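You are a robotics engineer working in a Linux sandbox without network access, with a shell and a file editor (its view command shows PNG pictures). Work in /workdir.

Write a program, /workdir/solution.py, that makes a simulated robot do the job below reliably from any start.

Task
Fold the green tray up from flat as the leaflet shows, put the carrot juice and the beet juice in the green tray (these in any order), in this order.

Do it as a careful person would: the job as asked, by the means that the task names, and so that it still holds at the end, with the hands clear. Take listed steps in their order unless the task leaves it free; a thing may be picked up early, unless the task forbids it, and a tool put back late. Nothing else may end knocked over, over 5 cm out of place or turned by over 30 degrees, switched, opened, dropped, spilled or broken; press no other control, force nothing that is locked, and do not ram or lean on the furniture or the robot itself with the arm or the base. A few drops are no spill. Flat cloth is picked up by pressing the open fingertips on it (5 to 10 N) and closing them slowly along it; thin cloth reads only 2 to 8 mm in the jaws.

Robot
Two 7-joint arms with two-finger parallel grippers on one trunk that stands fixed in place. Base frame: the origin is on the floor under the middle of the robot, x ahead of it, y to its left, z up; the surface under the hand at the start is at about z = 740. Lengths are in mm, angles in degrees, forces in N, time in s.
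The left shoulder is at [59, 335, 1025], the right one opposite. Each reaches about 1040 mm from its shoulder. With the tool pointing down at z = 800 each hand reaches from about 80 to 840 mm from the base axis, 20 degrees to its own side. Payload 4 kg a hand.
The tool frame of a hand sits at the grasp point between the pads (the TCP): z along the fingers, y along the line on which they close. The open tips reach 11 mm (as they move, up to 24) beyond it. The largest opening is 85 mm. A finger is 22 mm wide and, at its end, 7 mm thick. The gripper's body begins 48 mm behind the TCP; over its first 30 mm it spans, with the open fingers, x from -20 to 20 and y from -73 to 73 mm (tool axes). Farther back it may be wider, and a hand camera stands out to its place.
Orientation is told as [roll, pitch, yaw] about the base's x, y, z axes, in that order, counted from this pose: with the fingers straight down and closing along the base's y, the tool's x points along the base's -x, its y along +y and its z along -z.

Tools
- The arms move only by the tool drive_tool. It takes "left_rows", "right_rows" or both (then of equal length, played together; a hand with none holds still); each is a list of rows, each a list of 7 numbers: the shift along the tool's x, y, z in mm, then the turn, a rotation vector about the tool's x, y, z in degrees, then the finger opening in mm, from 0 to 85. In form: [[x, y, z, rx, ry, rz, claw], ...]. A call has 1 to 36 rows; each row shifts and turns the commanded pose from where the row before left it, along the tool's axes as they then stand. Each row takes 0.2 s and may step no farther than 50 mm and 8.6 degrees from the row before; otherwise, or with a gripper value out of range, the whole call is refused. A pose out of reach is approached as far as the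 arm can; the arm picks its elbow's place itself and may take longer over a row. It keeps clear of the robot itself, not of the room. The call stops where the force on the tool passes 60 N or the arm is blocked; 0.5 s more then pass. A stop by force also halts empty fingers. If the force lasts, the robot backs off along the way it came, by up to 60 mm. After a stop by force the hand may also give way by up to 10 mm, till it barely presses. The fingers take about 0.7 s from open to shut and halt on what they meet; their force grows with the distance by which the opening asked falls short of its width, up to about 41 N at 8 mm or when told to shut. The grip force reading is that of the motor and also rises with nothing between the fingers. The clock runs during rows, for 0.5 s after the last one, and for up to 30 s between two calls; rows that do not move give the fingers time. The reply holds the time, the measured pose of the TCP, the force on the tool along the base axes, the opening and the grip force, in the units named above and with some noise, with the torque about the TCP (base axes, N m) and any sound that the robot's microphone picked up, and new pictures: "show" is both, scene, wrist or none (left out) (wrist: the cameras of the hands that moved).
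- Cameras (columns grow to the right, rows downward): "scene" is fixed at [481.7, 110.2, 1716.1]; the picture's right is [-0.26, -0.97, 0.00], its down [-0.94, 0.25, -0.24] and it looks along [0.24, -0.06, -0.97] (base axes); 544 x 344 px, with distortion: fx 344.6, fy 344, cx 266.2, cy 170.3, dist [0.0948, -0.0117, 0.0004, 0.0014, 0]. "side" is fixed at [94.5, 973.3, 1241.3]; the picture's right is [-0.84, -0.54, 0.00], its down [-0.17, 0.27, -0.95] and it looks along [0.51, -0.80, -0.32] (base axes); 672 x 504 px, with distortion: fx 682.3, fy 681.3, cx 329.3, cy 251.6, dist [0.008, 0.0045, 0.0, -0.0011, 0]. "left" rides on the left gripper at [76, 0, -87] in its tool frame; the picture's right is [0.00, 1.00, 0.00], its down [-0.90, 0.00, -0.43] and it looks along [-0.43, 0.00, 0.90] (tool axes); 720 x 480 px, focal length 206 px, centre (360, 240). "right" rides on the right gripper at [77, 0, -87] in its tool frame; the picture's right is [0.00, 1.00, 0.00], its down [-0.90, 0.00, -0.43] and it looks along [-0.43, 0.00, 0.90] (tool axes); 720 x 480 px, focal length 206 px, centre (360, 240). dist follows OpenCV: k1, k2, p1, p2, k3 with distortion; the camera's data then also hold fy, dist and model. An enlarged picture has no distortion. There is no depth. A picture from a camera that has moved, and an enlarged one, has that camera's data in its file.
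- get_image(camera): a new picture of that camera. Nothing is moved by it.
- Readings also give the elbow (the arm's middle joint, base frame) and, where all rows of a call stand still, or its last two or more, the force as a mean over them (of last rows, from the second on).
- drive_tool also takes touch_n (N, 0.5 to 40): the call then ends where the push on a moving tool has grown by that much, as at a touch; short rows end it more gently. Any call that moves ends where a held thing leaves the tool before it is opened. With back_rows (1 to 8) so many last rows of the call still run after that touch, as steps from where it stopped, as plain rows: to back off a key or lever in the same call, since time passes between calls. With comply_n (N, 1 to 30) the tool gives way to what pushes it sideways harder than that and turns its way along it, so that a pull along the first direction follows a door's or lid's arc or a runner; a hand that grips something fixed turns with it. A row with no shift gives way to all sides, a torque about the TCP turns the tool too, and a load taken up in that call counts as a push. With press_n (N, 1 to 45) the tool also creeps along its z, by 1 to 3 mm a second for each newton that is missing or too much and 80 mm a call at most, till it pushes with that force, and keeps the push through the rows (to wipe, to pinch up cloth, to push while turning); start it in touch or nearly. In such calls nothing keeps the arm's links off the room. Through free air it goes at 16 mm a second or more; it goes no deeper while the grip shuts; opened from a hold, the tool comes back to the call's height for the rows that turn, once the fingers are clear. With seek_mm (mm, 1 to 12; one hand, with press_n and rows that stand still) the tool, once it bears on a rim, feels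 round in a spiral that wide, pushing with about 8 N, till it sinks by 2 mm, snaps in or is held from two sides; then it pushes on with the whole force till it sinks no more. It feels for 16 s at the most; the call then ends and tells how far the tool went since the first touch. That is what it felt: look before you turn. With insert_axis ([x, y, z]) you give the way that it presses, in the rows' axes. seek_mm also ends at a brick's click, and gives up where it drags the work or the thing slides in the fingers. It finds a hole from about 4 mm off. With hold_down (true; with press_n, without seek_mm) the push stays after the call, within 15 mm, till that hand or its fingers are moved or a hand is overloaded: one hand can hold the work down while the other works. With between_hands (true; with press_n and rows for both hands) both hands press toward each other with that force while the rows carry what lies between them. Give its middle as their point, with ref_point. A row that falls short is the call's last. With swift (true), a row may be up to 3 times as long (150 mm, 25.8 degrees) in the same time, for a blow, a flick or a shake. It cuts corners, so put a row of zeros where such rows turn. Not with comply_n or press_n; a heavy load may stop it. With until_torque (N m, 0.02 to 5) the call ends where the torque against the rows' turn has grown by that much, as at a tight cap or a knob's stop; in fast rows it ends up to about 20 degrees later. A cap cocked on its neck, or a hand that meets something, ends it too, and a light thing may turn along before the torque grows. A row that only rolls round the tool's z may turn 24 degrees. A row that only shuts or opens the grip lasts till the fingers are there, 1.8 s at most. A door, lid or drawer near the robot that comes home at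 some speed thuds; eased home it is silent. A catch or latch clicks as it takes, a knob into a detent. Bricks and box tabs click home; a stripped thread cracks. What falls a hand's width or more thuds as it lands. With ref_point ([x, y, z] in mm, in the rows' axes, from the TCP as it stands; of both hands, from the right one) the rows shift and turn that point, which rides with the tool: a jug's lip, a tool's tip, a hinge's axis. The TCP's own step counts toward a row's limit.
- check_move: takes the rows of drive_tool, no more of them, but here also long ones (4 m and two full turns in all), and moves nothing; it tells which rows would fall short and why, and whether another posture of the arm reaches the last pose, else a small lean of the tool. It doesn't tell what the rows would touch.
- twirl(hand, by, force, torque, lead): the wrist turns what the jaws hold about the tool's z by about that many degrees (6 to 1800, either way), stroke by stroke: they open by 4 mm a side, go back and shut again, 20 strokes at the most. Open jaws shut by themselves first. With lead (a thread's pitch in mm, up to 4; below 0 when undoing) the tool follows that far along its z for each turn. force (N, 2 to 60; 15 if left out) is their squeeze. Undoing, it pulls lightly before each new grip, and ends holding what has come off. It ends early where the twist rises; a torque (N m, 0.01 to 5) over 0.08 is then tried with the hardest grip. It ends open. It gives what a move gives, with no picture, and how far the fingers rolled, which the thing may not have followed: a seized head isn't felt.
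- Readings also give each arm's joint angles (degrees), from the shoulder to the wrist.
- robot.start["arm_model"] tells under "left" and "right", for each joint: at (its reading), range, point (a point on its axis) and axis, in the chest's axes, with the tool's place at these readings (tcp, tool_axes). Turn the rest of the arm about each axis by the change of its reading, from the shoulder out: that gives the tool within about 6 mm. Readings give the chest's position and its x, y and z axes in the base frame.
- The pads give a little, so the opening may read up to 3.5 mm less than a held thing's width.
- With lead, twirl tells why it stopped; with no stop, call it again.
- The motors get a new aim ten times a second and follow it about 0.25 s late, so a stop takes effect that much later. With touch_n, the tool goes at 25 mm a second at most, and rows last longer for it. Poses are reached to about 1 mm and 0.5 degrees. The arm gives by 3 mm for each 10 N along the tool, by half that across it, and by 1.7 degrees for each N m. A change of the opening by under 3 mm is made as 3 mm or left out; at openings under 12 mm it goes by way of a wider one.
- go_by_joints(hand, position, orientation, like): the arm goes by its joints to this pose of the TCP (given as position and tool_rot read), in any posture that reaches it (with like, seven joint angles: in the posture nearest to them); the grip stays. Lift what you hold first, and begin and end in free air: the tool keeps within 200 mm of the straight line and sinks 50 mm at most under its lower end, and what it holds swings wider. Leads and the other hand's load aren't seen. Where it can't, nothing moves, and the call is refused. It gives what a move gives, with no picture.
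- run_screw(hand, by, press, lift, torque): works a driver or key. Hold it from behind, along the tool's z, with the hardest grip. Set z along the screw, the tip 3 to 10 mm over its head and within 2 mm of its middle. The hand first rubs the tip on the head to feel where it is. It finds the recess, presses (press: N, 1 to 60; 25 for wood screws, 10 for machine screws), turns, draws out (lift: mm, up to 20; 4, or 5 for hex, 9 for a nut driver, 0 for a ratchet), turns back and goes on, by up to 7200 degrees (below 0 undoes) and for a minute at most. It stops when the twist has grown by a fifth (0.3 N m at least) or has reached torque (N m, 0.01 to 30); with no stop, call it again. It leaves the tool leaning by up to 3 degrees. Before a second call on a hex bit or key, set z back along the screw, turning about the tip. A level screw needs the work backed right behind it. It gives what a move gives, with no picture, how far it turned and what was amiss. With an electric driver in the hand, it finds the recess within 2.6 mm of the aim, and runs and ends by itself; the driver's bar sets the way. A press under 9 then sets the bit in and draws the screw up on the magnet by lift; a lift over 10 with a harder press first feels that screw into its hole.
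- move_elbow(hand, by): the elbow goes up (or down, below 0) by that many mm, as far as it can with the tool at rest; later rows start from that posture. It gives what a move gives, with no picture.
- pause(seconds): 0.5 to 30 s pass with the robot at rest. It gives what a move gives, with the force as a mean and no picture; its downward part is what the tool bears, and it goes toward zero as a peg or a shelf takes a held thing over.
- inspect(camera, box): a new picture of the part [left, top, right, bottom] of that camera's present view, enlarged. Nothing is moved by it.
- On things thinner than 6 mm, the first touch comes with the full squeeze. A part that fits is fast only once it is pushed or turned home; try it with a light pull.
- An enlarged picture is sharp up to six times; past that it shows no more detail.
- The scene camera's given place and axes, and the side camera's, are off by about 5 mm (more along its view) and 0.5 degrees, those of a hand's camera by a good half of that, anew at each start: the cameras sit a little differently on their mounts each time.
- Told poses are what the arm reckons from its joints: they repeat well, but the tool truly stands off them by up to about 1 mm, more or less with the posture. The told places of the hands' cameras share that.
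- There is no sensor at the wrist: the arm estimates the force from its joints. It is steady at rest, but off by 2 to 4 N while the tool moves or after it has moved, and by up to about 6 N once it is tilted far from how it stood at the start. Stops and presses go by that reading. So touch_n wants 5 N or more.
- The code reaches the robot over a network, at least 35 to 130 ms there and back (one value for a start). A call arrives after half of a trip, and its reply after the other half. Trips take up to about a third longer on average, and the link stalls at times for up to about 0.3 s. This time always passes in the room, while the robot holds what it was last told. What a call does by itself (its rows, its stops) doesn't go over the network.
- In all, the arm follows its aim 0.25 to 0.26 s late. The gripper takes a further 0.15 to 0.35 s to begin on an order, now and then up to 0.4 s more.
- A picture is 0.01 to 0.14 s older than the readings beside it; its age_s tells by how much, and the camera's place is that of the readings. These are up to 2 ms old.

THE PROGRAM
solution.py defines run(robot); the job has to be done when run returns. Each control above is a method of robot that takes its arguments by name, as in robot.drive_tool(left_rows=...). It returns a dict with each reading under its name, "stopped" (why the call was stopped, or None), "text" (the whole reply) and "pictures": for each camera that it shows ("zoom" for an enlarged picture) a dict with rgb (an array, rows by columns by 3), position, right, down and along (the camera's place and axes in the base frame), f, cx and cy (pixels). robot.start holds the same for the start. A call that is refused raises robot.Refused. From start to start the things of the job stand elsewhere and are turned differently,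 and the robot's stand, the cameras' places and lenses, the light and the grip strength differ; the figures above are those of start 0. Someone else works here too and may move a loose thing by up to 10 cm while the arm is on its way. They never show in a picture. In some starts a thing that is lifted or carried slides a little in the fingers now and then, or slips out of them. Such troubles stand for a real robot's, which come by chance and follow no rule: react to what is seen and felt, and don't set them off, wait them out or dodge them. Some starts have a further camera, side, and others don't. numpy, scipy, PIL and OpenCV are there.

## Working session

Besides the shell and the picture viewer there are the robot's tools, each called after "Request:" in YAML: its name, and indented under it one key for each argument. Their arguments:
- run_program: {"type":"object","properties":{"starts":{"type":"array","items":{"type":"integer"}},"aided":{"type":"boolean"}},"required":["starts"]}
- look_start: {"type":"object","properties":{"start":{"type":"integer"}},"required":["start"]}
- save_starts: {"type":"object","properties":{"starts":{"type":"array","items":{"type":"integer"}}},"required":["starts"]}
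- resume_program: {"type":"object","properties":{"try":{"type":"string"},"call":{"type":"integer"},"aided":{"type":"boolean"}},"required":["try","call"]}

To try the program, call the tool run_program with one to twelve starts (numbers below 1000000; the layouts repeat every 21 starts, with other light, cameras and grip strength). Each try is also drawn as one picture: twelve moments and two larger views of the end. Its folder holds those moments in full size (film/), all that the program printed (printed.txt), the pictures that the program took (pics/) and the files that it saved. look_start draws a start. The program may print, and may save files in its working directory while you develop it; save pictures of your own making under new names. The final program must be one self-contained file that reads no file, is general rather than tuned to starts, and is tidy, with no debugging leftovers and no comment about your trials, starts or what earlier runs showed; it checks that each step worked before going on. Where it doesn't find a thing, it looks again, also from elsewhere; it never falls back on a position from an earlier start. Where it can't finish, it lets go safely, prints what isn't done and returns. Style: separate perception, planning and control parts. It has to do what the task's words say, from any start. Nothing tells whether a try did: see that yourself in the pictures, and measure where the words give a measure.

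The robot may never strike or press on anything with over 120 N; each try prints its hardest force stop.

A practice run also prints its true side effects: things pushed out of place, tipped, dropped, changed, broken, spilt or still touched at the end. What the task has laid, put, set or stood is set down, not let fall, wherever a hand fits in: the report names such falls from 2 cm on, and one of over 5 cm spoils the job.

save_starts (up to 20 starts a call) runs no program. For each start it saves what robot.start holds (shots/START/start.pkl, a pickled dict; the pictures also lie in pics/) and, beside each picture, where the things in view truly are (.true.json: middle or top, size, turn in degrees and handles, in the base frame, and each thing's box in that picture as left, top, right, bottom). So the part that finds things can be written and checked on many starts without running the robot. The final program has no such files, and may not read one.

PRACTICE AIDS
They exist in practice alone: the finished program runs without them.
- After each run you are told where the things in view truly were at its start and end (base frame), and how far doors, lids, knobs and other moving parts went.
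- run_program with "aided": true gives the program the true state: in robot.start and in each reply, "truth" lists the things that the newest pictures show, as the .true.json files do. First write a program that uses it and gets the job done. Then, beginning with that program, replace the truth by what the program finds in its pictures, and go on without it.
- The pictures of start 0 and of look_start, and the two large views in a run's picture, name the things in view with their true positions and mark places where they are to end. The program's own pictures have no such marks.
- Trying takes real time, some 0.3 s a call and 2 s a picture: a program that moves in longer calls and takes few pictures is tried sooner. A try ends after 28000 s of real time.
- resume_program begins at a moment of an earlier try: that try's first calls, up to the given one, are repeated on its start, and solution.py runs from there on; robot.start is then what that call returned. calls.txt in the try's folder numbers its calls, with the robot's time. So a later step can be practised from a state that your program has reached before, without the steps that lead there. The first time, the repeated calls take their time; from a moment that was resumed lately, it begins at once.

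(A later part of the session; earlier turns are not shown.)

Request:
resume_program:
  try: "027_start8"
  call: 296
  aided: true

```text
start 8: the program ran to its end; ended at 647 s after 96 calls; force stops 0; side effects: none; picture: runs/028_start8/film.png
truly, at the start (base frame, mm): green tray middle [658.0, 7.0, 741.0], turned -85.0 degrees; carrot juice middle [866.0, 142.0, 806.0], turned 97.0 degrees; green tray inside top [662.0, 7.0, 742.0], turned -85.0 degrees; beet juice middle [817.0, -51.0, 806.0], turned 156.0 degrees; juicing bowl middle [640.0, -279.0, 776.0], turned 0.0 degrees; green tray right front ear middle [588.0, -113.0, 741.0], turned to -0.0 degrees (shut 90.0, open 0.0); green tray right inner wall middle [673.0, -166.0, 741.0], turned to -0.0 degrees (shut 90.0, open 0.0); green tray right wall top middle [671.0, -138.0, 741.0], turned to -0.0 degrees (shut 90.0, open 0.0); wiper cage middle [575.0, -413.0, 765.0], turned -90.0 degrees; green tray right outer wall middle [668.0, -110.0, 741.0], turned to 0.0 degrees (shut 90.0, open 0.0); green tray left inner wall middle [643.0, 179.0, 741.0], turned to -0.0 degrees (shut 90.0, open 0.0); green tray left front ear middle [568.0, 112.0, 741.0], turned to -0.0 degrees (shut 90.0, open 0.0); green tray front wall middle [576.0, 0.0, 741.0], turned to -0.0 degrees (shut 90.0, open 0.0); green tray left wall top middle [646.0, 151.0, 741.0], turned to -0.0 degrees (shut 90.0, open 0.0); green tray left outer wall middle [648.0, 123.0, 741.0], turned to 0.0 degrees (shut 90.0, open 0.0); cone strainer middle [706.0, -412.0, 768.0], turned -90.0 degrees
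truly, at the end (base frame, mm): green tray middle [572.0, 71.0, 741.0], turned -92.0 degrees; carrot juice middle [575.0, 119.0, 808.0], turned 95.0 degrees; green tray inside top [576.0, 71.0, 742.0], turned -92.0 degrees; beet juice middle [587.0, 31.0, 808.0], turned -60.0 degrees; wiper cage middle [575.0, -413.0, 765.0], turned -90.0 degrees; green tray left wall top middle [575.0, 160.0, 793.0], turned to 85.4 degrees (shut 90.0, open 0.0); green tray left front ear middle [542.0, 161.0, 766.0], turned to 89.5 degrees (shut 90.0, open 0.0); green tray left outer wall middle [575.0, 162.0, 767.0], turned to 89.4 degrees (shut 90.0, open 0.0); green tray left inner wall middle [575.0, 157.0, 768.0], turned to 93.8 degrees (shut 90.0, open 0.0); juicing bowl middle [640.0, -279.0, 776.0], turned 0.0 degrees; green tray left back ear middle [608.0, 159.0, 767.0], turned to 89.5 degrees (shut 90.0, open 0.0); green tray front wall middle [515.0, 73.0, 767.0], turned to 87.5 degrees (shut 90.0, open 0.0); cone strainer middle [706.0, -412.0, 768.0], turned -90.0 degrees; green tray right wall top middle [570.0, -18.0, 793.0], turned to 82.4 degrees (shut 90.0, open 0.0); green tray right front ear middle [537.0, -16.0, 766.0], turned to 89.5 degrees (shut 90.0, open 0.0); green tray back wall middle [630.0, 69.0, 767.0], turned to 85.9 degrees (shut 90.0, open 0.0)
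truly, parts that move: green tray right front ear turns from 90 (shut) to 0 (open) degrees: -0 at the start, -0 to 90.1 on the way, 89.5 at the end; green tray right inner wall turns from 90 (shut) to 0 (open) degrees: -0 at the start, -0 to 107.6 on the way, 96.7 at the end; green tray right wall top turns from 90 (shut) to 0 (open) degrees: -0 at the start, -0 to 102.4 on the way, 82.4 at the end; green tray right outer wall turns from 90 (shut) to 0 (open) degrees: 0 at the start, 0 to 90.5 on the way, 89.5 at the end; green tray left inner wall turns from 90 (shut) to 0 (open) degrees: -0 at the start, -0 to 95.3 on the way, 93.8 at the end; green tray left front ear turns from 90 (shut) to 0 (open) degrees: -0 at the start, -0 to 90 on the way, 89.5 at the end; green tray front wall turns from 90 (shut) to 0 (open) degrees: -0 at the start, -0 to 91.8 on the way, 87.5 at the end; green tray left wall top turns from 90 (shut) to 0 (open) degrees: -0 at the start, -0 to 103 on the way, 85.4 at the end
[4|491]  bottle carrot True [861.5 141.9 805.4]  like 0.83 [-4.5 -0.1] 0
[4|491]  bottle beet True [813.4 -51.4 805.4]  like 0.67 [-3.6 -0.4] 0
[4|491]  tray 0.97 [573.3  70.3 -91.6] err[ 0.3 -0.7  0.4] FW=86/88 BW=88/86 LFE=85/90 LBE=85/90 LOW=89/89 LWT=91/85 LIW=92/94 RFE=85/86 RBE=84/84 ROW=52/52 RWT=88/59 RIW=91/34
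[4|491] lock the right end r [ 0 -1]  m12
[9|501]     [118   2  44] op36 g0 F [ 3 -1  1]  FW=88 BW=86 LFE=90 LBE=90 LOW=89 LWT=85 LIW=94 RFE=90 RBE=90 ROW=90 RWT=59 RIW=34
[11|505]     [87  1 50] op36 g0 F [0 0 2]  RFE=88 RBE=88 ROW=78 RWT=72 RIW=40
[13|506]     [78  0 46] op36 g0 F [-1 -1  0]  ROW=83 RWT=70 RIW=44
[15|508]     [76  1 39] op36 g0 F [-1  0  1]  ROW=85 RWT=78
[17|509]     [76  1 32] op36 g0 F [-2 -1  1]  RWT=76 RIW=54
[19|511]     [79  1 25] op31 g0 F [-2  0  1]  RBE=89 ROW=88 RWT=87 RIW=57
[21|512]     [82  2 20] op24 g0 F [-2  0  2]  RWT=96 RIW=61
[23|516]     [87  2 15] op6 g37 F [-5  1  2]  RFE=90 ROW=90 RWT=73 RIW=108
[25|518]     [88  1 90] op21 g0 F [-2  0  0]  RWT=82 RIW=98
[30|521]  tray 0.99 [573.6  67.4 -91.7] err[ 0.6 -3.6  0.3] RFE=88/90 RBE=87/90 ROW=92/90 RWT=91/82 RIW=92/97
[36|533] pick beet Grasp(hand='left', angle=np.float64(120.0), lean=np.float64(45.0), camera=1)
[46|549]  grip 49.1 34.9
[47|552]   STOP stopped in row 6 (left hand): the held thing left the tool; the commanded pose is now the 
The beet juice is not in the tray yet: stopped in row 6 (left hand): the held thing left the tool; the commanded pose is now the measured one.
[51|558]  bottle beet True [723.  -89.2 765.4] LYING like 0.83 [-0.   1.8] 90
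[51|558] pick carrot Grasp(hand='left', angle=np.float64(120.0), lean=np.float64(45.0), camera=1)
[61|574]  grip 48.8 34.6
[69|592]  placed [-47.   -0.    1.6]
[73|598]  bottle carrot True [571.  120.5 807. ]  like 0.71 [-4.   1.5] 0
[73|598] pick beet Grasp(hand='left', angle=np.float64(25.0), lean=np.float64(45.0), camera=np.float64(1.0))
[83|613]  grip 49.7 35.2
[91|631]  placed [47.   0.   1.6]
[95|646]  bottle beet True [587.2  29.9 807. ]  like 0.34 [ 0.2 -1.1] 0
The tray is folded and holds both juices.
[96|646] end [574.6  70.7 -91.7] err[ 2.6 -0.3  0.3] FW=87/88 BW=92/86 LFE=82/90 LBE=81/90 LOW=89/89 LWT=91/85 LIW=92/94 RFE=87/90 RBE=87/90 ROW=88/90 RWT=91/82 RIW=93/97 real 179s cpu 12s
```

```bash
cd /workdir && cat src/00_head.py src/10_models.py src/40_arms.py
```

```text
"""Folds the green tray up from its flat blank and stands both juice bottles in it.

One hand presses the tray's floor on the table while the other folds: long walls, ears, then
each end rolled over the ears until its tabs catch.  Every step is checked in the pictures
against a model of the folded card and is repeated where it did not take.

Lengths are in mm, angles in degrees, forces in N.  The tray's own frame has u along its
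length towards the robot's right, v across it away from the robot, and z up from the table.
"""
import re
from collections import namedtuple
from functools import partial

import cv2
import numpy as np
from scipy.spatial.transform import Rotation

HANDS = ("left", "right")
U, V, Z = np.eye(3)


class GiveUp(Exception):
    """The job cannot be finished."""


class Setback(Exception):
    """A step did not go as planned and has to be begun again."""


# ======================================================================== geometry

def sin(degrees):
    return np.sin(np.radians(degrees))


def cos(degrees):
    return np.cos(np.radians(degrees))


def dot(a, b):
    return (a * b).sum(-1)


def unit(v):
    return v / np.maximum(np.linalg.norm(v, axis=-1, keepdims=True), 1e-9)


def heading(degrees):
    return np.array([cos(degrees), sin(degrees), 0.0])


def azimuth(v):
    return np.degrees(np.arctan2(v[..., 1], v[..., 0]))


def angle_between(a, b):
    return np.degrees(np.arccos(np.clip(dot(a, b), -1, 1)))


def angle_about(a, b, axis):
    return np.degrees(np.arctan2(dot(np.cross(a, b), axis), dot(a, b)))


def turn(axis, degrees):
    """Rotation matrix, or a stack of them for an array of angles."""
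    return Rotation.from_rotvec(np.multiply.outer(np.radians(degrees), unit(axis))).as_matrix()


def grid(*axes):
    return np.stack(np.meshgrid(*axes, indexing="ij"), -1).reshape(-1, len(axes)).astype(float)


def along_outline(polygon, spacing):
    """Evenly spread points on a closed polygon and the direction of the side each lies on."""
    points, directions = [], []
    for a, b in zip(polygon, np.roll(polygon, -1, 0)):
        count = int(round(np.linalg.norm(b - a) / spacing))
        points += [a + (b - a) * (i + 0.5) / count for i in range(count)]
        directions += [unit(b - a)] * count
    return np.reshape(points, (-1, 3)), np.reshape(directions, (-1, 3))


def tool_axes(camera_side, lean_towards=U, lean=0.0):
    """Tool axes with the fingers down, the camera on the given side and the wrist leant over."""
    upright = np.column_stack([camera_side, np.cross(-Z, camera_side), -Z])
    return turn(np.cross(Z, lean_towards), lean) @ upright


FINGERS_DOWN = tool_axes(-U)


def axes_from_reading(roll_pitch_yaw):
    return Rotation.from_euler("xyz", roll_pitch_yaw, degrees=True).as_matrix() @ FINGERS_DOWN


def reading_from_axes(axes):
    return Rotation.from_matrix(axes @ FINGERS_DOWN.T).as_euler("xyz", degrees=True)


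class Pose(namedtuple("Pose", "point axes opening")):
    def shifted(self, by):
        return self._replace(point=self.point + by)

    def drawn_back(self, by):
        return self.shifted(-by * self.axes[:, 2])

    def opened(self, opening):
        return self._replace(opening=opening)

    def at_least(self, height):
        return self.shifted(max(height - self.point[2], 0) * Z)

    def gap(self, other):
        """Distance and angle to another pose."""
        turned = Rotation.from_matrix(self.axes.T @ other.axes).magnitude()
        return np.linalg.norm(other.point - self.point), np.degrees(turned)

    def towards(self, other, share):
        turned = Rotation.from_rotvec(share * Rotation.from_matrix(self.axes.T @ other.axes).as_rotvec())
        return Pose(self.point + share * (other.point - self.point), self.axes @ turned.as_matrix(), other.opening)


# ======================================================================== models

CARD = 1.6                      # thickness of the card
HALF_LENGTH, HALF_WIDTH = 90.5, 55.7
WALL = 51.5                     # height of a long wall
EAR_CREASE = 88.3
END_FLAP = 106.5                # outer wall, top strip and inner wall, laid flat

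Panel = namedtuple("Panel", "parent crease outward outline")


def blank_panels():
    """The panels of the flat blank, parents first, keyed by kind and side."""
    def shape(su, sv, corners):
        return np.array([[su * u, sv * v, 0.0] for u, v in corners])

    def both_halves(corners):
        return corners + [(u, -v) for u, v in reversed(corners)]

    floor = both_halves([(-HALF_LENGTH, HALF_WIDTH), (HALF_LENGTH, HALF_WIDTH)])
    panels = {"floor": Panel(None, None, None, shape(1, 1, floor))}
    wall = [(-EAR_CREASE, HALF_WIDTH), (-EAR_CREASE, 107.2), (EAR_CREASE, 107.2), (EAR_CREASE, HALF_WIDTH)]
    ear = [(EAR_CREASE, 58.3), (EAR_CREASE, 106), (113, 104.5), (139.4, 90.5), (139.4, 62.3), (135.4, 58.3)]
    for sv in (-1, 1):
        panels["wall", sv] = Panel("floor", sv * HALF_WIDTH * V, sv * V, shape(1, sv, wall))
        for su in (-1, 1):
            panels["ear", su, sv] = Panel(("wall", sv), su * EAR_CREASE * U, su * U, shape(su, sv, ear))
    end = {"outer": [(HALF_LENGTH, 56.5), (142.4, 56.5)],
           "top": [(142.4, 54.5), (146.9, 54.5)],
           "inner": [(146.9, 53.3), (HALF_LENGTH + END_FLAP, 50.5)]}
    for su in (-1, 1):
        parent = "floor"
        for kind, corners in end.items():
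            panels[kind, su] = Panel(parent, su * corners[0][0] * U, su * U, shape(su, 1, both_halves(corners)))
            parent = (kind, su)
    return panels


PANELS = blank_panels()
CREASES = [key for key in PANELS if key != "floor"]


class Tray:
    """Where the tray lies and how far each crease is folded."""

    def __init__(self, level, values):
        self.level = level
        self.values = dict.fromkeys(CREASES, 0.0) | values

    def __getitem__(self, key):
        return self.values[key]

    def changed(self, values):
        return Tray(self.level, self.values | values)

    @property
    def place(self):
        return np.array([self["x"], self["y"], self["yaw"]])

    @property
    def origin(self):
        return np.array([self["x"], self["y"], self.level])

    @property
    def axes(self):
        return turn(Z, self["yaw"])

    def local(self, points):
        return (points - self.origin) @ self.axes

    def to_base(self, pose):
        return Pose(self.origin + self.axes @ pose.point, self.axes @ pose.axes, pose.opening)

    def panel_frames(self):
        """For each panel the rotation and shift that take its flat outline to the base frame."""
        frames = {"floor": (self.axes, self.origin + CARD / 2 * Z)}
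        for key in CREASES:
            panel = PANELS[key]
            axes, shift = frames[panel.parent]
            folded = axes @ turn(np.cross(panel.outward, Z), self[key])
            frames[key] = (folded, shift + (axes - folded) @ panel.crease)
        return frames

    def outlines(self):
        return [PANELS[key].outline @ axes.T + shift for key, (axes, shift) in self.panel_frames().items()]

    def rim(self, spacing=25.0):
        """Points round all panels, in the tray's frame."""
        points = np.vstack([np.vstack([o, along_outline(o, spacing)[0]]) for o in self.outlines()])
        return self.local(points)

    def distance(self, points):
        """Distance to the walls of the finished tray."""
        u, v, z = np.moveaxis(np.abs(self.local(points)), -1, 0)
        aside = np.abs(np.maximum(u - (HALF_LENGTH - 2), v - HALF_WIDTH)) - 3
        return np.hypot(aside.clip(0), (z - WALL - CARD).clip(0))

    def holds(self, bottle):
        u, v, _ = np.abs(self.local(bottle.foot))
        return bottle.upright and u < HALF_LENGTH - 20 and v < HALF_WIDTH - 18


JUICES = ("carrot", "beet")
BOTTLE_RADIUS, BOTTLE_HEIGHT = 26.0, 132.0
BOTTLE_PARTS = {"body": ((0, 24.5), (3, 26), (84, 26)),        # rings as height and radius
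                "shoulder": ((84, 26), (93, 26), (116, 16)),
                "cap": ((118, 18.5), (132, 18.5))}


class Bottle(namedtuple("Bottle", "foot axis")):
    @classmethod
    def standing(cls, level, x, y):
        return cls(np.array([x, y, level]), Z)

    @classmethod
    def lying(cls, level, x, y, direction):
        axis = heading(direction)
        return cls(np.array([x, y, level + BOTTLE_RADIUS]) - axis * BOTTLE_HEIGHT / 2, axis)

    @property
    def upright(self):
        return self.axis[2] > 0.7

    @property
    def middle(self):
        return self.foot + self.axis * BOTTLE_HEIGHT / 2

    def sides(self, angles):
        """Directions square to the axis; for a lying bottle, angle 0 is straight up."""
        return turn(self.axis, angles) @ unit(np.cross(self.axis, np.cross(U if self.upright else Z, self.axis)))

    def surfaces(self):
        """Points on each part."""
        ring = self.sides(np.arange(0, 360, 20))
        return {part: np.vstack([self.foot + height * self.axis + radius * ring for height, radius in rings])
                for part, rings in BOTTLE_PARTS.items()}

    def distance(self, points):
        along = (points - self.middle) @ self.axis
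        radial = np.linalg.norm(points - self.middle - along[..., None] * self.axis, axis=-1) - BOTTLE_RADIUS
        axial = np.abs(along) - BOTTLE_HEIGHT / 2
        return np.hypot(radial.clip(0), axial.clip(0)) + np.maximum(radial, axial).clip(None, 0)


PAD_HALF_WIDTH, PAD_THICKNESS = 11.0, 7.0


def finger_reach(opening):
    """How far the fingertips stand beyond the tool's centre: the fingers swing on links."""
    link, shut = 57.15, sin(-6)
    return 24 - link * (np.sqrt(1 - shut ** 2) - np.sqrt(1 - (shut + opening / 2 / link) ** 2))


def tips_at(point, axes, opening):
    """The pose that puts the middle between the fingertips at a point."""
    return Pose(point - finger_reach(opening) * axes[:, 2], axes, opening)


def camera_point(pose):
    return pose.point + pose.axes @ [76, 0, -87]


def hand_spheres(pose):
    """Centres and radii of spheres that cover fingers, camera and wrist."""
    tip, half = finger_reach(pose.opening), pose.opening / 2
    spheres = [(0, 0, -70, 28), (0, 0, -108, 42), (0, 0, -155, 48), (0, 0, -205, 48), (0, 0, -255, 48),
               (0, 0, -305, 52), (84, 0, -98, 27), (55, 0, -114, 13)]
    for side in (-1, 1):
        spheres += [(0, side * (half + 3), tip - 9, 11), (0, side * (half + 4), tip - 28, 12),
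                    (0, side * (0.85 * half + 20), tip - 54, 17), (0, side * (46 + 0.22 * half), -60, 20),
                    (62, side * 20, -168, 31)]
    spheres = np.array(spheres, float)
    return pose.point[..., None, :] + spheres[:, :3] @ np.swapaxes(pose.axes, -1, -2), spheres[:, 3]


SHOULDER = np.array([60.0, 333.0, 1025.0])      # of the left arm; the right one is its mirror image
UPPER_ARM, FOREARM, WRIST_TO_TOOL = 421.0, 314.0, 309.5
JOINT_LIMITS = np.array([175, 126, 175, 145, 175, 117, 175.0])
MIRROR = {"left": np.ones(3), "right": np.array([1.0, -1.0, 1.0])}


def arm_posture(hand, pose, swivel):
    """Joint angles for a pose with the elbow swung outwards by swivel, and the reach to spare."""
    mirror = MIRROR[hand]
    y, z = pose.axes[..., 1] * mirror * mirror[1], pose.axes[..., 2] * mirror
    wrist = pose.point * mirror - WRIST_TO_TOOL * z - SHOULDER
    distance = np.linalg.norm(wrist, axis=-1, keepdims=True)
    line, length = wrist / distance, np.minimum(distance, UPPER_ARM + FOREARM - 0.5)
    ahead = (UPPER_ARM ** 2 - FOREARM ** 2 + length ** 2) / (2 * length)
    up = unit(Z - line * line[..., 2:])
    aside = np.sqrt(np.maximum(UPPER_ARM ** 2 - ahead ** 2, 0))
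    elbow = ahead * line + aside * (cos(swivel) * up + sin(swivel) * np.cross(up, line))
    upper, fore = unit(elbow), unit(length * line - elbow)
    axis2, axis4, axis6 = unit(np.cross(Z, upper)), unit(np.cross(upper, fore)), unit(np.cross(fore, z))
    joints = [-azimuth(upper), angle_between(upper, Z), angle_about(axis2, axis4, upper), angle_between(upper, fore),
              angle_about(axis4, axis6, fore), angle_between(fore, z), angle_about(axis6, -y, z)]
    return np.stack(joints, -1), UPPER_ARM + FOREARM - distance[..., 0]


def measured_pose(reading, hand):
    return Pose(np.array(reading[hand + "_position"], float), axes_from_reading(reading[hand + "_tool_rot"]),
                float(np.clip(reading[hand + "_opening"], 0, 85)))


def robot_spheres(reading):
    """Spheres that cover both arms as they stand in a reading."""
    centres, radii = [], []
    for hand in HANDS:
        pose = measured_pose(reading, hand)
        elbow, wrist = np.array(reading[hand + "_elbow"]), pose.point - WRIST_TO_TOOL * pose.axes[:, 2]
        arm = np.vstack([np.linspace(wrist, elbow, 8), np.linspace(elbow, SHOULDER * MIRROR[hand], 9)])
        spheres, sizes = hand_spheres(pose)
        centres += [spheres, arm]
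        radii += [sizes, np.full(len(arm), 68.0)]
    return np.vstack(centres), np.concatenate(radii)


# ======================================================================== control: the arms

MOST_ROWS = 36
CROSSING = 210.0            # height over the table at which the hands travel


def in_steps(start, poses, pace, swing):
    """The way through the poses, cut into steps no longer than pace and swing."""
    steps = []
    for pose in poses:
        distance, angle = start.gap(pose)
        count = max(int(np.ceil(max(distance / pace, angle / swing) - 1e-6)), 1)
        steps += [start.towards(pose, (i + 1) / count) for i in range(count)]
        start = pose
    return steps


def row_between(a, b):
    turned = Rotation.from_matrix(a.axes.T @ b.axes).as_rotvec(degrees=True)
    return [float(value) for value in (*a.axes.T @ (b.point - a.point), *turned, b.opening)]


class Arms:
    """Moves the hands through poses given in the base frame."""

    def __init__(self, robot):
        self.robot, self.reading = robot, robot.start
        self.aim = {hand: self.pose(hand) for hand in HANDS}
        self.level = STATED_LEVEL
        self.pressing = {}          # the pose that keeps a hand pressing on the tray's floor

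    def pose(self, hand):
        return measured_pose(self.reading, hand)

    def upward_force(self, hand):
        return self.reading[hand + "_force"][2]

    def aim_where_it_is(self, hand):
        self.aim[hand] = self.pose(hand).opened(self.aim[hand].opening)

    def drive(self, hand, steps, **options):
        """One call; returns why it was stopped, if it was."""
        rows = [row_between(a, b) for a, b in zip([self.aim[hand]] + steps, steps)]
        self.reading = self.robot.drive_tool(**{hand + "_rows": rows}, **options)
        self.aim[hand] = steps[-1]
        stopped = self.reading["stopped"]
        if "out of reach" in self.reading["text"]:
            self.aim_where_it_is(hand)
        if stopped:                 # a stop relaxes both hands
            for either in HANDS:
                self.aim_where_it_is(either)
            for holder, pose in self.pressing.items():
                if holder != hand:
                    self.drive(holder, in_steps(self.aim[holder], [pose], 5, 3)[:MOST_ROWS])
        return stopped

    def follow(self, hand, poses, pace=45.0, swing=8.0, laden=False, **options):
        """Drives through the poses; card that springs away from an unladen hand is no reason to stop."""
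        for _ in range(12):
            steps = in_steps(self.aim[hand], poses, pace, swing)
            stopped, done = self.drive(hand, steps[:MOST_ROWS], **options), MOST_ROWS
            if stopped and (laden or "left the tool" not in stopped):
                raise Setback(stopped)
            if stopped:
                row = re.search(r"row (\d+)", stopped)
                done = min(int(row[1]) if row else MOST_ROWS, len(steps) - 1)
            poses = steps[done:]
            if not poses:
                return
        raise Setback("the hand does not get on")

    def perform(self, hand, stroke):
        for _ in range(4):
            self.follow(hand, stroke.poses, stroke.pace)
            if self.pose(hand).opening <= stroke.until:
                break
        if self.upward_force(hand) > stroke.limit:
            raise Setback("the fingers bear on something")

    def feel(self, hand, pose, force):
        """Moves slowly towards a pose; True if the hand touched something on the way."""
        stopped = self.drive(hand, in_steps(self.aim[hand], [pose], 10, 3)[:MOST_ROWS], touch_n=force)
        return bool(stopped) and "left the tool" not in stopped

    def set_opening(self, hand, opening):
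        self.follow(hand, [self.aim[hand].opened(opening)] * 2)

    def rise(self, hand):
        self.pressing.pop(hand, None)
        if self.aim[hand].point[2] < self.level + CROSSING - 15:
            way = [self.aim[hand].at_least(self.level + height) for height in (110, 160, CROSSING)]
            self.follow(hand, way[:1] + [within_reach(hand, pose) for pose in way[1:]], 35)

    def travel(self, hand, pose, route=()):
        """Goes high over the table to above a pose, in a posture that suits the route from there on."""
        self.rise(hand)
        pose = within_reach(hand, pose.at_least(self.level + CROSSING))
        swivel = SWIVELS[arm_margins(hand, stacked([pose, *route])).argmax()]
        posture = arm_posture(hand, pose, swivel)[0]
        if np.abs(posture - self.reading[hand + "_joint angles"])[[2, 4, 6]].max() > 35:
            self.change_posture(hand, pose, posture)
        self.follow(hand, [pose] * 2)
        self.aim_where_it_is(hand)
        distance, angle = self.aim[hand].gap(pose)
        if distance > 20 or angle > 5:
            raise Setback("the hand fell short of its pose")

    def change_posture(self, hand, pose, posture):
        try:
            self.reading = self.robot.go_by_joints(hand=hand, position=pose.point.tolist(), like=posture.tolist(),
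                                                   orientation=reading_from_axes(pose.axes).tolist())
        except self.robot.Refused:
            return
        self.aim_where_it_is(hand)

    def park(self, hand):
        mirror = MIRROR[hand]
        spot = Pose([410, 330, self.level + 280] * mirror, tool_axes(heading(-135) * mirror), self.aim[hand].opening)
        if np.linalg.norm(self.aim[hand].point - spot.point) > 30:
            self.travel(hand, spot)

    def press(self, hand, pose, depth):
        """Comes down on the tray's floor and keeps pressing on it."""
        self.follow(hand, [pose.shifted(75 * Z)])
        if self.feel(hand, pose.shifted(10 * Z), 9):
            raise Setback("something is in the way of the floor")
        self.follow(hand, [pose.shifted(-depth * Z)] * 2, 4)
        self.pressing[hand] = self.aim[hand]
        if self.upward_force(hand) < 3:
            raise Setback("the floor was not felt")
```

View /workdir/runs/028_start8/film.png

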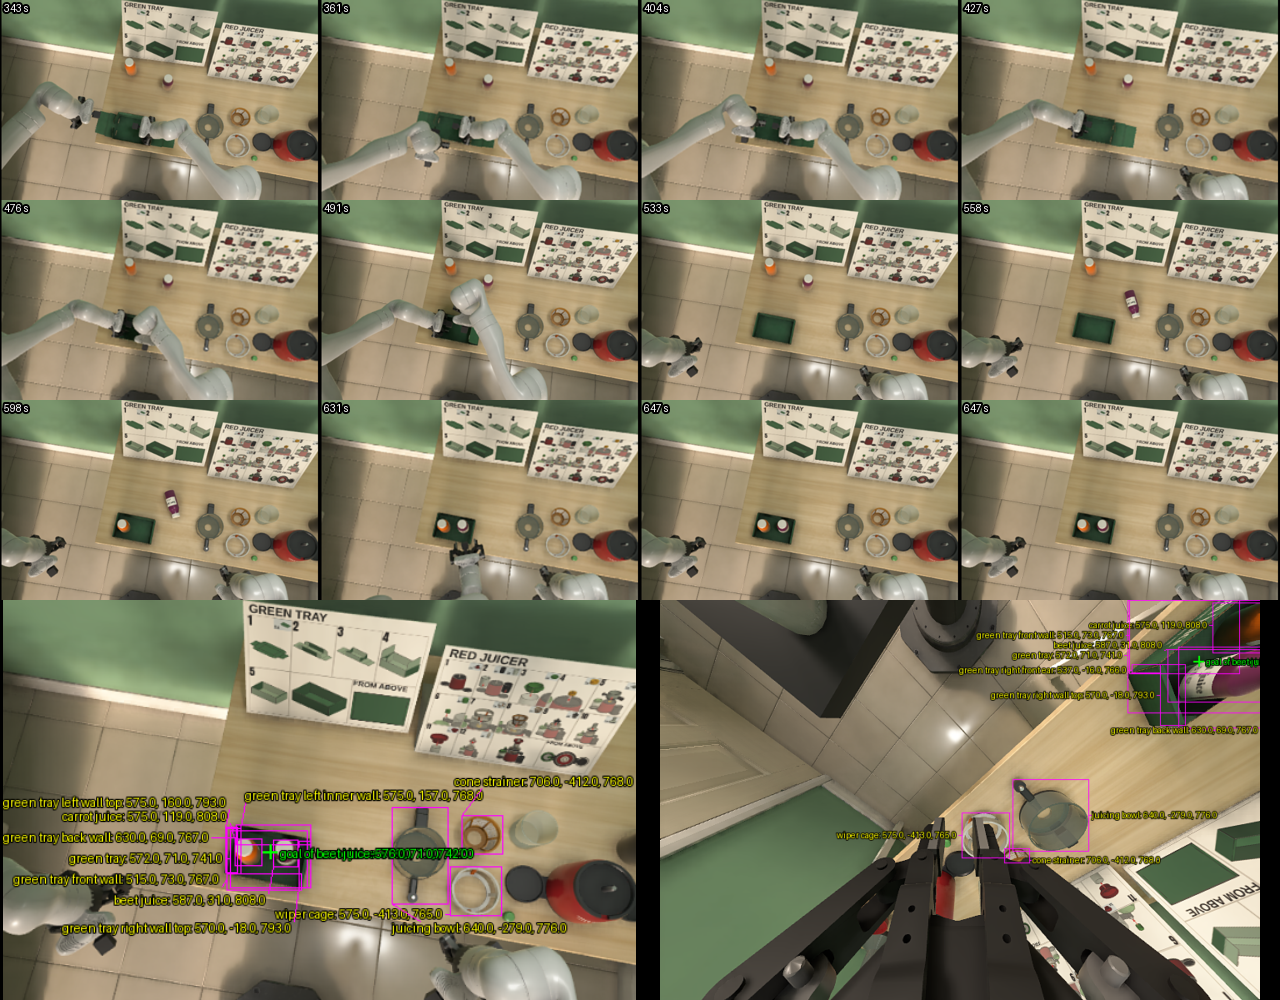

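```bash
cd /workdir && cat src/32_bottles.py src/31_room.py src/24_eyes.py; ls runs/028_start8 runs/028_start8/film runs/028_start8/pics | head -100; tail -62 runs/028_start8/calls.txt | cut -c1-200
```

```text
# ======================================================================== planning: the bottles

GRIP_HEIGHT = 90.0          # above the bottle's foot, just under its shoulder
APPROACH = 110.0            # the hand comes in along its fingers from this far back
RELEASE_OPENING = 72.0

Grasp = namedtuple("Grasp", "hand angle lean camera")   # the wrist leans from the bottle's axis towards a side


def grasp_pose(grasp, bottle, opening=85.0):
    side = bottle.sides(grasp.angle)
    fingers = -cos(grasp.lean) * bottle.axis - sin(grasp.lean) * side
    camera = grasp.camera * (sin(grasp.lean) * bottle.axis - cos(grasp.lean) * side)
    axes = np.column_stack([camera, np.cross(fingers, camera), fingers])
    return Pose(bottle.foot + GRIP_HEIGHT * bottle.axis, axes, opening)


def route_margin(hand, poses, obstacles, level):
    route = stacked(poses)
    centres, radii = hand_spheres(route)
    return min(margin(hand, route, obstacles), (centres[..., 2] - radii).min() - level + 5, AMPLE)


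def choose_set_down(grasp, held, tray, obstacles):
    """The spot in the tray and the grasp's angle there, with their rating."""
    choices = []
    for u, v in grid([-47, 47], [-14, 0, 14]):
        spot = Bottle(tray.origin + tray.axes @ [u, v, CARD], Z)
        room = min(b.distance(spot.middle) - BOTTLE_RADIUS if isinstance(b, Bottle) else AMPLE for b in obstacles)
        for angle in np.arange(0, 360, 20) if room > 3 else ():
            turned = grasp._replace(angle=angle)
            pose = grasp_pose(turned, spot, RELEASE_OPENING)
            route = [pose, pose.shifted(80 * Z), pose.drawn_back(60), pose.drawn_back(APPROACH)]
            spare = min(route_margin(grasp.hand, route, obstacles + [tray], tray.level), room)
            distance, swing = held.gap(pose)
            choices.append((spare - swing / 30 - distance / 200 - abs(v) / 14, turned, spot))
    return max(choices, key=lambda choice: choice[0], default=(-np.inf, None, None))


def choose_grasp(bottle, tray, obstacles):
    """The best grasp of a bottle from which it can also be stood in the tray, with its rating."""
    if bottle.upright:
        ways = [(angle, lean, 1) for angle, lean in grid(np.arange(0, 360, 15), [15, 30, 45, 58, 70])]
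    else:
        ways = grid([-25, 0, 25], [45, 60, 75, 90], [1, -1])
    rated = []
    for grasp in (Grasp(hand, *way) for hand in HANDS for way in ways):
        pose = grasp_pose(grasp, bottle)
        route = [pose, pose.shifted(80 * Z), pose.drawn_back(APPROACH / 2), pose.drawn_back(APPROACH)]
        comfort = arm_margins(grasp.hand, stacked(route)).max() / 10 - abs(grasp.lean - 42) / 10
        rated.append((route_margin(grasp.hand, route, obstacles + [tray], tray.level) + comfort, grasp))
    rated.sort(key=lambda pair: -pair[0])
    return max(((rating + choose_set_down(grasp, grasp_pose(grasp, bottle), tray, obstacles)[0] - AMPLE, grasp)
                for rating, grasp in rated[:12]), key=lambda pair: pair[0])


def carry_route(hand, start, end, level, obstacles):
    """The lowest level way from start to end that takes the hand and its bottle clear of things."""
    for height in (78, 115, 160):
        ends = [within_reach(hand, pose.at_least(level + GRIP_HEIGHT + height)) for pose in (start, end)]
        way = stacked([ends[0].towards(ends[1], share) for share in np.linspace(0, 1, 12)])
        load = way.point[:, None] - np.outer([GRIP_HEIGHT - BOTTLE_RADIUS, 0], Z)
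        room = min(obstacle.distance(load).min() for obstacle in obstacles) - BOTTLE_RADIUS
        if min(room, margin(hand, way, obstacles)) > ENOUGH:
            break
    return ends

# ======================================================================== planning: reach and room
# A margin is the least of the mm of reach, degrees of joint travel and mm of room to spare.

AMPLE, ENOUGH = 14.0, 4.0
SWIVELS = (25.0, 12.0, 38.0)


def stacked(poses):
    return Pose(np.array([p.point for p in poses]), np.array([p.axes for p in poses]), max(p.opening for p in poses))


def placed(route, origins, axes):
    """A stacked route in the tray's frame as it lies in the base frame for each of many places."""
    return Pose(origins[:, None] + route.point @ axes.swapaxes(1, 2), axes[:, None] @ route.axes, route.opening)


def arm_margins(hand, route):
    """For each swivel of the elbow, the arm's margin along a stacked route."""
    margins = []
    for rank, swivel in enumerate(SWIVELS):
        joints, reach = arm_posture(hand, route, swivel)
        travel = (JOINT_LIMITS - np.abs(joints)).min(-1) - 6 - 2 * rank
        wraps = np.ptp(joints[..., 6], axis=-1) > 200
        margins.append(np.minimum(np.minimum(travel, reach).min(-1) - 100 * wraps, 2 * AMPLE - rank))
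    return np.array(margins)


def margin(hand, route, obstacles):
    centres, radii = hand_spheres(route)
    room = np.min([(obstacle.distance(centres) - radii).min((-1, -2)) for obstacle in obstacles], 0)
    return np.minimum(arm_margins(hand, route).max(0), room)


def within_reach(hand, pose):
    """The pose, drawn level towards the shoulder if it lies too far out."""
    inwards = unit((SHOULDER * MIRROR[hand] - pose.point) * [1, 1, 0])
    for _ in range(40):
        if arm_posture(hand, pose, SWIVELS[0])[1] > AMPLE:
            break
        pose = pose._replace(point=pose.point + 5 * inwards)
    return pose


def outermost(poses):
    """Those poses of a route that lie farthest out, low and high, in eight directions."""
    points = np.array([pose.point for pose in poses])
    directions = [heading(a) + rise * Z for a, rise in grid(np.arange(0, 360, 45), [-0.3, 0.3])]
    chosen = []
    for index in sorted({int((points @ direction).argmax()) for direction in directions}):
        if all(np.linalg.norm(points[index] - points[other]) > 12 for other in chosen):
            chosen.append(index)
    return [poses[index] for index in chosen]


def work_poses(step, stance):
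    """The poses of a step's first go."""
    return [pose for stroke in step.strokes(stance, Tray(0.0, {}), 0) for pose in stroke.poses]


def slide_grips():
    """Open fingers that press on the floor's middle."""
    return [Grip(hand, tips_at(np.zeros(3), tool_axes(camera), 85), 4) for camera in (-V, V) for hand in HANDS]


class Sites:
    """Many places for the tray at once, rated for the work that is to be done there."""

    def __init__(self, places, table, obstacles):
        self.places, self.table, self.obstacles = places, table, obstacles
        self.origins = np.column_stack([places[:, :2], np.full(len(places), table.level)])
        self.axes = turn(Z, places[:, 2])

    def only(self, keep):
        return Sites(self.places[keep], self.table, self.obstacles)

    def points(self, points):
        return self.origins[:, None] + np.asarray(points) @ self.axes.swapaxes(1, 2)

    def hand_margin(self, hand, poses):
        return margin(hand, placed(stacked(poses), self.origins, self.axes), self.obstacles)

    def card_room(self, tray):
        rim = self.points(tray.rim(20.0))
        return np.min([obstacle.distance(rim).min(-1) for obstacle in self.obstacles], 0)

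    def footing(self):
        return self.table.inside(self.points(PANELS["floor"].outline)).min(-1)

    def stance_margin(self, step, stance):
        poses = work_poses(step, stance)
        margins = [self.hand_margin(stance.hand, outermost(poses)),
                   self.hand_margin(stance.holder.hand, [stance.holder.pose])]
        scraping = [p.point for p in poses if p.point[2] < finger_reach(p.opening) and np.hypot(*p.point[:2]) > 90]
        if scraping:        # the fingers must not catch on the table's edge
            inside = self.table.inside(self.points(scraping))
            margins.append(np.maximum(inside.min(-1) + 8, -inside.max(-1) - PAD_HALF_WIDTH - 2))
        return np.min(margins, 0)

    def stance_margins(self, step):
        """One row for each of the step's stances; earlier ones are slightly preferred."""
        return np.array([np.minimum(self.stance_margin(step, stance), AMPLE) - 0.3 * rank
                         for rank, stance in enumerate(step.stances())])


def site_of(tray, table, obstacles):
    return Sites(tray.place[None], table, obstacles)


def choose_stance(step, site):
    margins = site.stance_margins(step)[:, 0]
    return list(step.stances())[margins.argmax()], margins.max()


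def choose_slide(steps, tray, table, obstacles):
    """Where to slide the tray for the next steps and with which grip; None to leave it.

    A place is rated by the margin of the next step; what later steps lack there, which would
    call for a further slide, and the length of the slide count against it.
    """
    here = site_of(tray, table, obstacles)
    shifts = grid(np.arange(-180, 181, 12), np.arange(-180, 181, 12), np.arange(-60, 61, 10))
    sites = Sites(tray.place + shifts, table, obstacles)
    sites = sites.only((np.abs(sites.places[:, 2] + 90) < 65) & (np.hypot(*shifts[:, :2].T) < 190)
                       & (np.abs(sites.places[:, 1]) < 220) & (np.abs(sites.places[:, 0] - 540) < 150)
                       & (sites.footing() > ENOUGH) | ~shifts.any(1))
    room = min(here.card_room(tray)[0] - 2, 10)
    for share in (1, 0.75, 0.5, 0.25, 0.1):
        way = Sites(tray.place + share * (sites.places - tray.place), table, obstacles)
        sites = sites.only(way.card_room(tray) > room)
    grips = slide_grips()
    slides = np.array([np.minimum(here.hand_margin(grip.hand, [grip.pose]), sites.hand_margin(grip.hand, [grip.pose]))
                       for grip in grips]).clip(None, AMPLE)
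    moves = (sites.places - tray.place) * [1, 1, 2]
    moved = moves.any(1)
    rating = np.where(moved, np.minimum(slides.max(0), ENOUGH) - ENOUGH - 2 - np.linalg.norm(moves, axis=1) / 60, 0)
    rating += np.minimum(sites.footing(), AMPLE) / 4
    alive = np.ones(len(rating), bool)
    for order, step in enumerate(steps):
        margins = sites.only(alive).stance_margins(step).max(0)
        lack = AMPLE - margins + 2 * np.maximum(ENOUGH - margins, 0)
        rating[alive] -= lack if order == 0 else np.minimum(lack, 20) * 0.6 * 0.9 ** order
        alive &= rating > rating[alive].max() - 40
    best = np.flatnonzero(alive)[rating[alive].argmax()]
    return (sites.places[best], grips[slides[:, best].argmax()]) if moved[best] else None

# ======================================================================== perception: keeping track

STATED_LEVEL = 740.0        # the table's rough height; it is felt for before the work begins


class Eyes:
    """Takes the pictures and keeps what is known of table, tray and bottles."""

    def __init__(self, robot, arms):
        self.robot, self.arms = robot, arms
        self.cameras = {name: Camera(name) for name in ("scene", *HANDS)}
        self.tray = Tray(STATED_LEVEL, {"x": 0.0, "y": 0.0, "yaw": -90.0})
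        self.table = None
        self.bottles = {}
        self.scene = None

    def obstacles(self, but=None):
        return [self.table] + [bottle for juice, bottle in self.bottles.items() if juice != but]

    def view(self, name):
        view = View(self.cameras[name], self.robot.get_image(camera=name)["pictures"][name], self.arms.reading)
        if name == "scene":
            self.scene = view
        return view

    def close_up(self):
        """The scene camera's picture, enlarged round the tray and the bottles."""
        blank = Tray(self.tray.level, dict(zip(PLACE, self.tray.place)))
        points = blank.outlines() + [points for b in self.bottles.values() for points in b.surfaces().values()]
        pixels, size = self.scene.pixels(np.vstack(points)), np.array(self.scene.shape[::-1])
        extent = size * min(((np.ptp(pixels, axis=0) + 30) / size).max(), 1)
        low = np.clip((pixels.min(0) + pixels.max(0) - extent) / 2, 0, size - extent)
        reply = self.robot.inspect(camera="scene", box=[int(value) for value in (*low, *(low + extent))])
        return View(self.cameras["scene"], reply["pictures"]["zoom"], self.arms.reading)

    def find_blank(self, views):
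        tray = search_tray(views, self.tray.changed({"yaw": -90.0}))
        for view in views:
            balance_colours(view, tray)
        tray = fit_edges(views, tray, dict.fromkeys(PLACE, 10.0))
        found = agreement(views, tray) > 0.6
        if found:
            self.tray = tray
        return found

    def calibrate(self, views):
        """Learns the cameras' mounting errors from views of the blank; False if they disagree."""
        hand_views = [view for view in views if view.camera.name in HANDS]
        tray = fit_silhouette(hand_views, self.tray, dict.fromkeys(PLACE, 4.0))
        tray = fit_edges(hand_views, tray, dict.fromkeys(PLACE, 20.0), [self.cameras[hand] for hand in HANDS])
        for view in views:
            if view not in hand_views:
                apparent = fit_silhouette([view], tray, dict.fromkeys(PLACE, 4.0))
                view.camera.mount[:3] += view.told_axes.T @ (tray.origin - apparent.origin)
            balance_colours(view, tray)
        tray = fit_edges(views, tray, dict.fromkeys(PLACE, 20.0), list(self.cameras.values()))
        if min(agreement([view], tray) for view in views) < 0.8:
            for camera in self.cameras.values():
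                camera.mount = np.zeros(6)
            return False
        self.tray = tray
        return True

    def map_table(self):
        self.table = Table(self.scene, self.tray)
        self.track_bottles([self.scene])
        self.table.leave_out(self.bottles.values())

    def track_bottles(self, views, but=None):
        """Refits each bottle, searching where it is not as it was; returns those that were seen."""
        seen = []
        for juice in (juice for juice in JUICES if juice != but):
            sights, known = [BottleView(view, juice) for view in views], self.bottles.get(juice)
            if known and all(sight.likeness(known) is None for sight in sights):
                continue
            found = [fit_bottle(sights, known, 3.0)] if known else []
            if not found or likeness(sights, found[0]) < 0.5:
                found += [search_bottle(sights, self.table, upright) for upright in (True, False)]
            best = max(filter(None, found), key=lambda b: likeness(sights, b) + 0.15 * b.upright, default=None)
            if best and likeness(sights, best) > 0.3:
                self.bottles[juice] = best
                seen.append(juice)
        return seen

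    def track_tray(self, views, outcomes=()):
        """Refits the tray, searching if it is not where it was; False if it was not recognised."""
        for view in views:
            for bottle in self.bottles.values():
                part, drawing = draw_bottle(view, bottle)
                view.hidden[part] |= cv2.dilate(drawing, disc(4)) > 0
            view.classify()
        tray = refit_tray(views, self.tray, outcomes)
        if agreement(views, tray) < 0.8:
            tray = max(tray, refit_tray(views, search_tray(views, self.tray), outcomes), key=partial(agreement, views))
        found = agreement(views, tray) > 0.6
        if found:
            self.tray = tray
        return found
runs/028_start8:
calls.txt
film
film.png
look_004_tray.pkl
look_030_tray.pkl
look_036_bottle.pkl
look_036_tray.pkl
look_041_bottle.pkl
look_044_bottle.pkl
look_051_bottle.pkl
look_051_tray.pkl
look_056_bottle.pkl
look_059_bottle.pkl
look_065_tray.pkl
look_073_bottle.pkl
look_073_tray.pkl
look_078_bottle.pkl
look_081_bottle.pkl
look_087_tray.pkl
look_095_bottle.pkl
look_095_tray.pkl
pics
printed.txt
solution.py

runs/028_start8/film:
00_343s.png
01_361s.png
02_404s.png
03_427s.png
04_476s.png
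05_491s.png
06_533s.png
07_558s.png
08_598s.png
09_631s.png
10_647s.png
11_647s.png

runs/028_start8/pics:
339_scene.json
339_scene.png
340_zoom.json
340_zoom.png
341_left.json
341_left.png
342_right.json
342_right.png
347_right.json
347_right.png
349_right.json
349_right.png
351_right.json
351_right.png
353_right.json
353_right.png
355_right.json
355_right.png
357_right.json
357_right.png
359_right.json
359_right.png
361_right.json
361_right.png
364_right.json
364_right.png
367_zoom.json
367_zoom.png
368_left.json
368_left.png
369_right.json
369_right.png
375_scene.json
375_scene.png
379_zoom.json
379_zoom.png
380_left.json
380_left.png
382_zoom.json
382_zoom.png
383_left.json
383_left.png
390_scene.json
390_scene.png
394_zoom.json
394_zoom.png
395_left.json
395_left.png
397_zoom.json
397_zoom.png
398_left.json
398_left.png
403_zoom.json
403_zoom.png
404_left.json
404_left.png
413_scene.json
413_scene.png
417_zoom.json
331 533.3 s drive_tool
332 533.4 s get_image
333 540.7 s go_by_joints
334 542.2 s drive_tool
335 543.4 s drive_tool
336 543.6 s inspect
337 543.7 s get_image
338 545.2 s drive_tool
339 545.4 s inspect
340 545.5 s get_image
341 547.4 s drive_tool
342 549.2 s drive_tool
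343 551.5 s drive_tool
344 553.0 s drive_tool
345 556.9 s go_by_joints
346 557.9 s drive_tool
347 558.0 s get_image
348 564.8 s go_by_joints
349 566.3 s drive_tool
350 567.6 s drive_tool
351 567.7 s inspect
352 567.8 s get_image
353 569.3 s drive_tool
354 569.5 s inspect
355 569.6 s get_image
356 571.4 s drive_tool
357 573.5 s drive_tool
358 576.7 s drive_tool
359 579.9 s drive_tool
360 580.0 s inspect
361 580.2 s get_image
362 581.3 s drive_tool
363 588.7 s drive_tool
364 590.1 s drive_tool
365 591.9 s drive_tool
366 593.4 s drive_tool
367 596.8 s go_by_joints
368 597.9 s drive_tool
369 598.0 s get_image
370 603.9 s go_by_joints
371 605.5 s drive_tool
372 607.3 s drive_tool
373 607.4 s inspect
374 607.5 s get_image
375 609.1 s drive_tool
376 609.2 s inspect
377 609.4 s get_image
378 611.1 s drive_tool
379 613.4 s drive_tool
380 616.2 s drive_tool
381 622.4 s drive_tool
382 622.6 s inspect
383 622.7 s get_image
384 623.8 s drive_tool
385 627.7 s drive_tool
386 629.1 s drive_tool
387 631.1 s drive_tool
388 632.5 s drive_tool
389 645.1 s go_by_joints
390 646.2 s drive_tool
391 646.3 s get_image
392 646.7 s get_image
```

```bash
cd /workdir && ls runs/028_start8/pics | grep png | tail -22 | tr '\n' ' '; cat dev/mont.py; cd runs/028_start8/pics; python3 -c "
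from PIL import Image
import glob
fs=sorted(glob.glob('*_left.png'))[2:]
print(fs)
W=480;H=320
im=Image.new('RGB',(W*3,H*3))
for i,f in enumerate(fs[:9]): im.paste(Image.open(f).resize((W,H)),(i%3*W,i//3*H))
im.save('/workdir/m.png')"
```

```text
369_right.png 375_scene.png 379_zoom.png 380_left.png 382_zoom.png 383_left.png 390_scene.png 394_zoom.png 395_left.png 397_zoom.png 398_left.png 403_zoom.png 404_left.png 413_scene.png 417_zoom.png 418_left.png 420_zoom.png 421_left.png 426_zoom.png 427_left.png 436_scene.png 437_scene.png import sys,glob
from PIL import Image,ImageDraw
# mont.py out cols width files...
out=sys.argv[1]; cols=int(sys.argv[2]); w=int(sys.argv[3]); fs=sys.argv[4:]
ims=[Image.open(f).convert('RGB') for f in fs]
ims=[i.resize((w,int(i.height*w/i.width)),Image.LANCZOS) for i in ims]
h=max(i.height for i in ims); rows=(len(ims)+cols-1)//cols
M=Image.new('RGB',(w*cols,h*rows))
for k,(i,f) in enumerate(zip(ims,fs)):
    ImageDraw.Draw(i).text((3,3),f.split('/')[-1],fill=(255,255,0)); M.paste(i,((k%cols)*w,(k//cols)*h))
M.save(out)
['380_left.png', '383_left.png', '395_left.png', '398_left.png', '404_left.png', '418_left.png', '421_left.png', '427_left.png']
```

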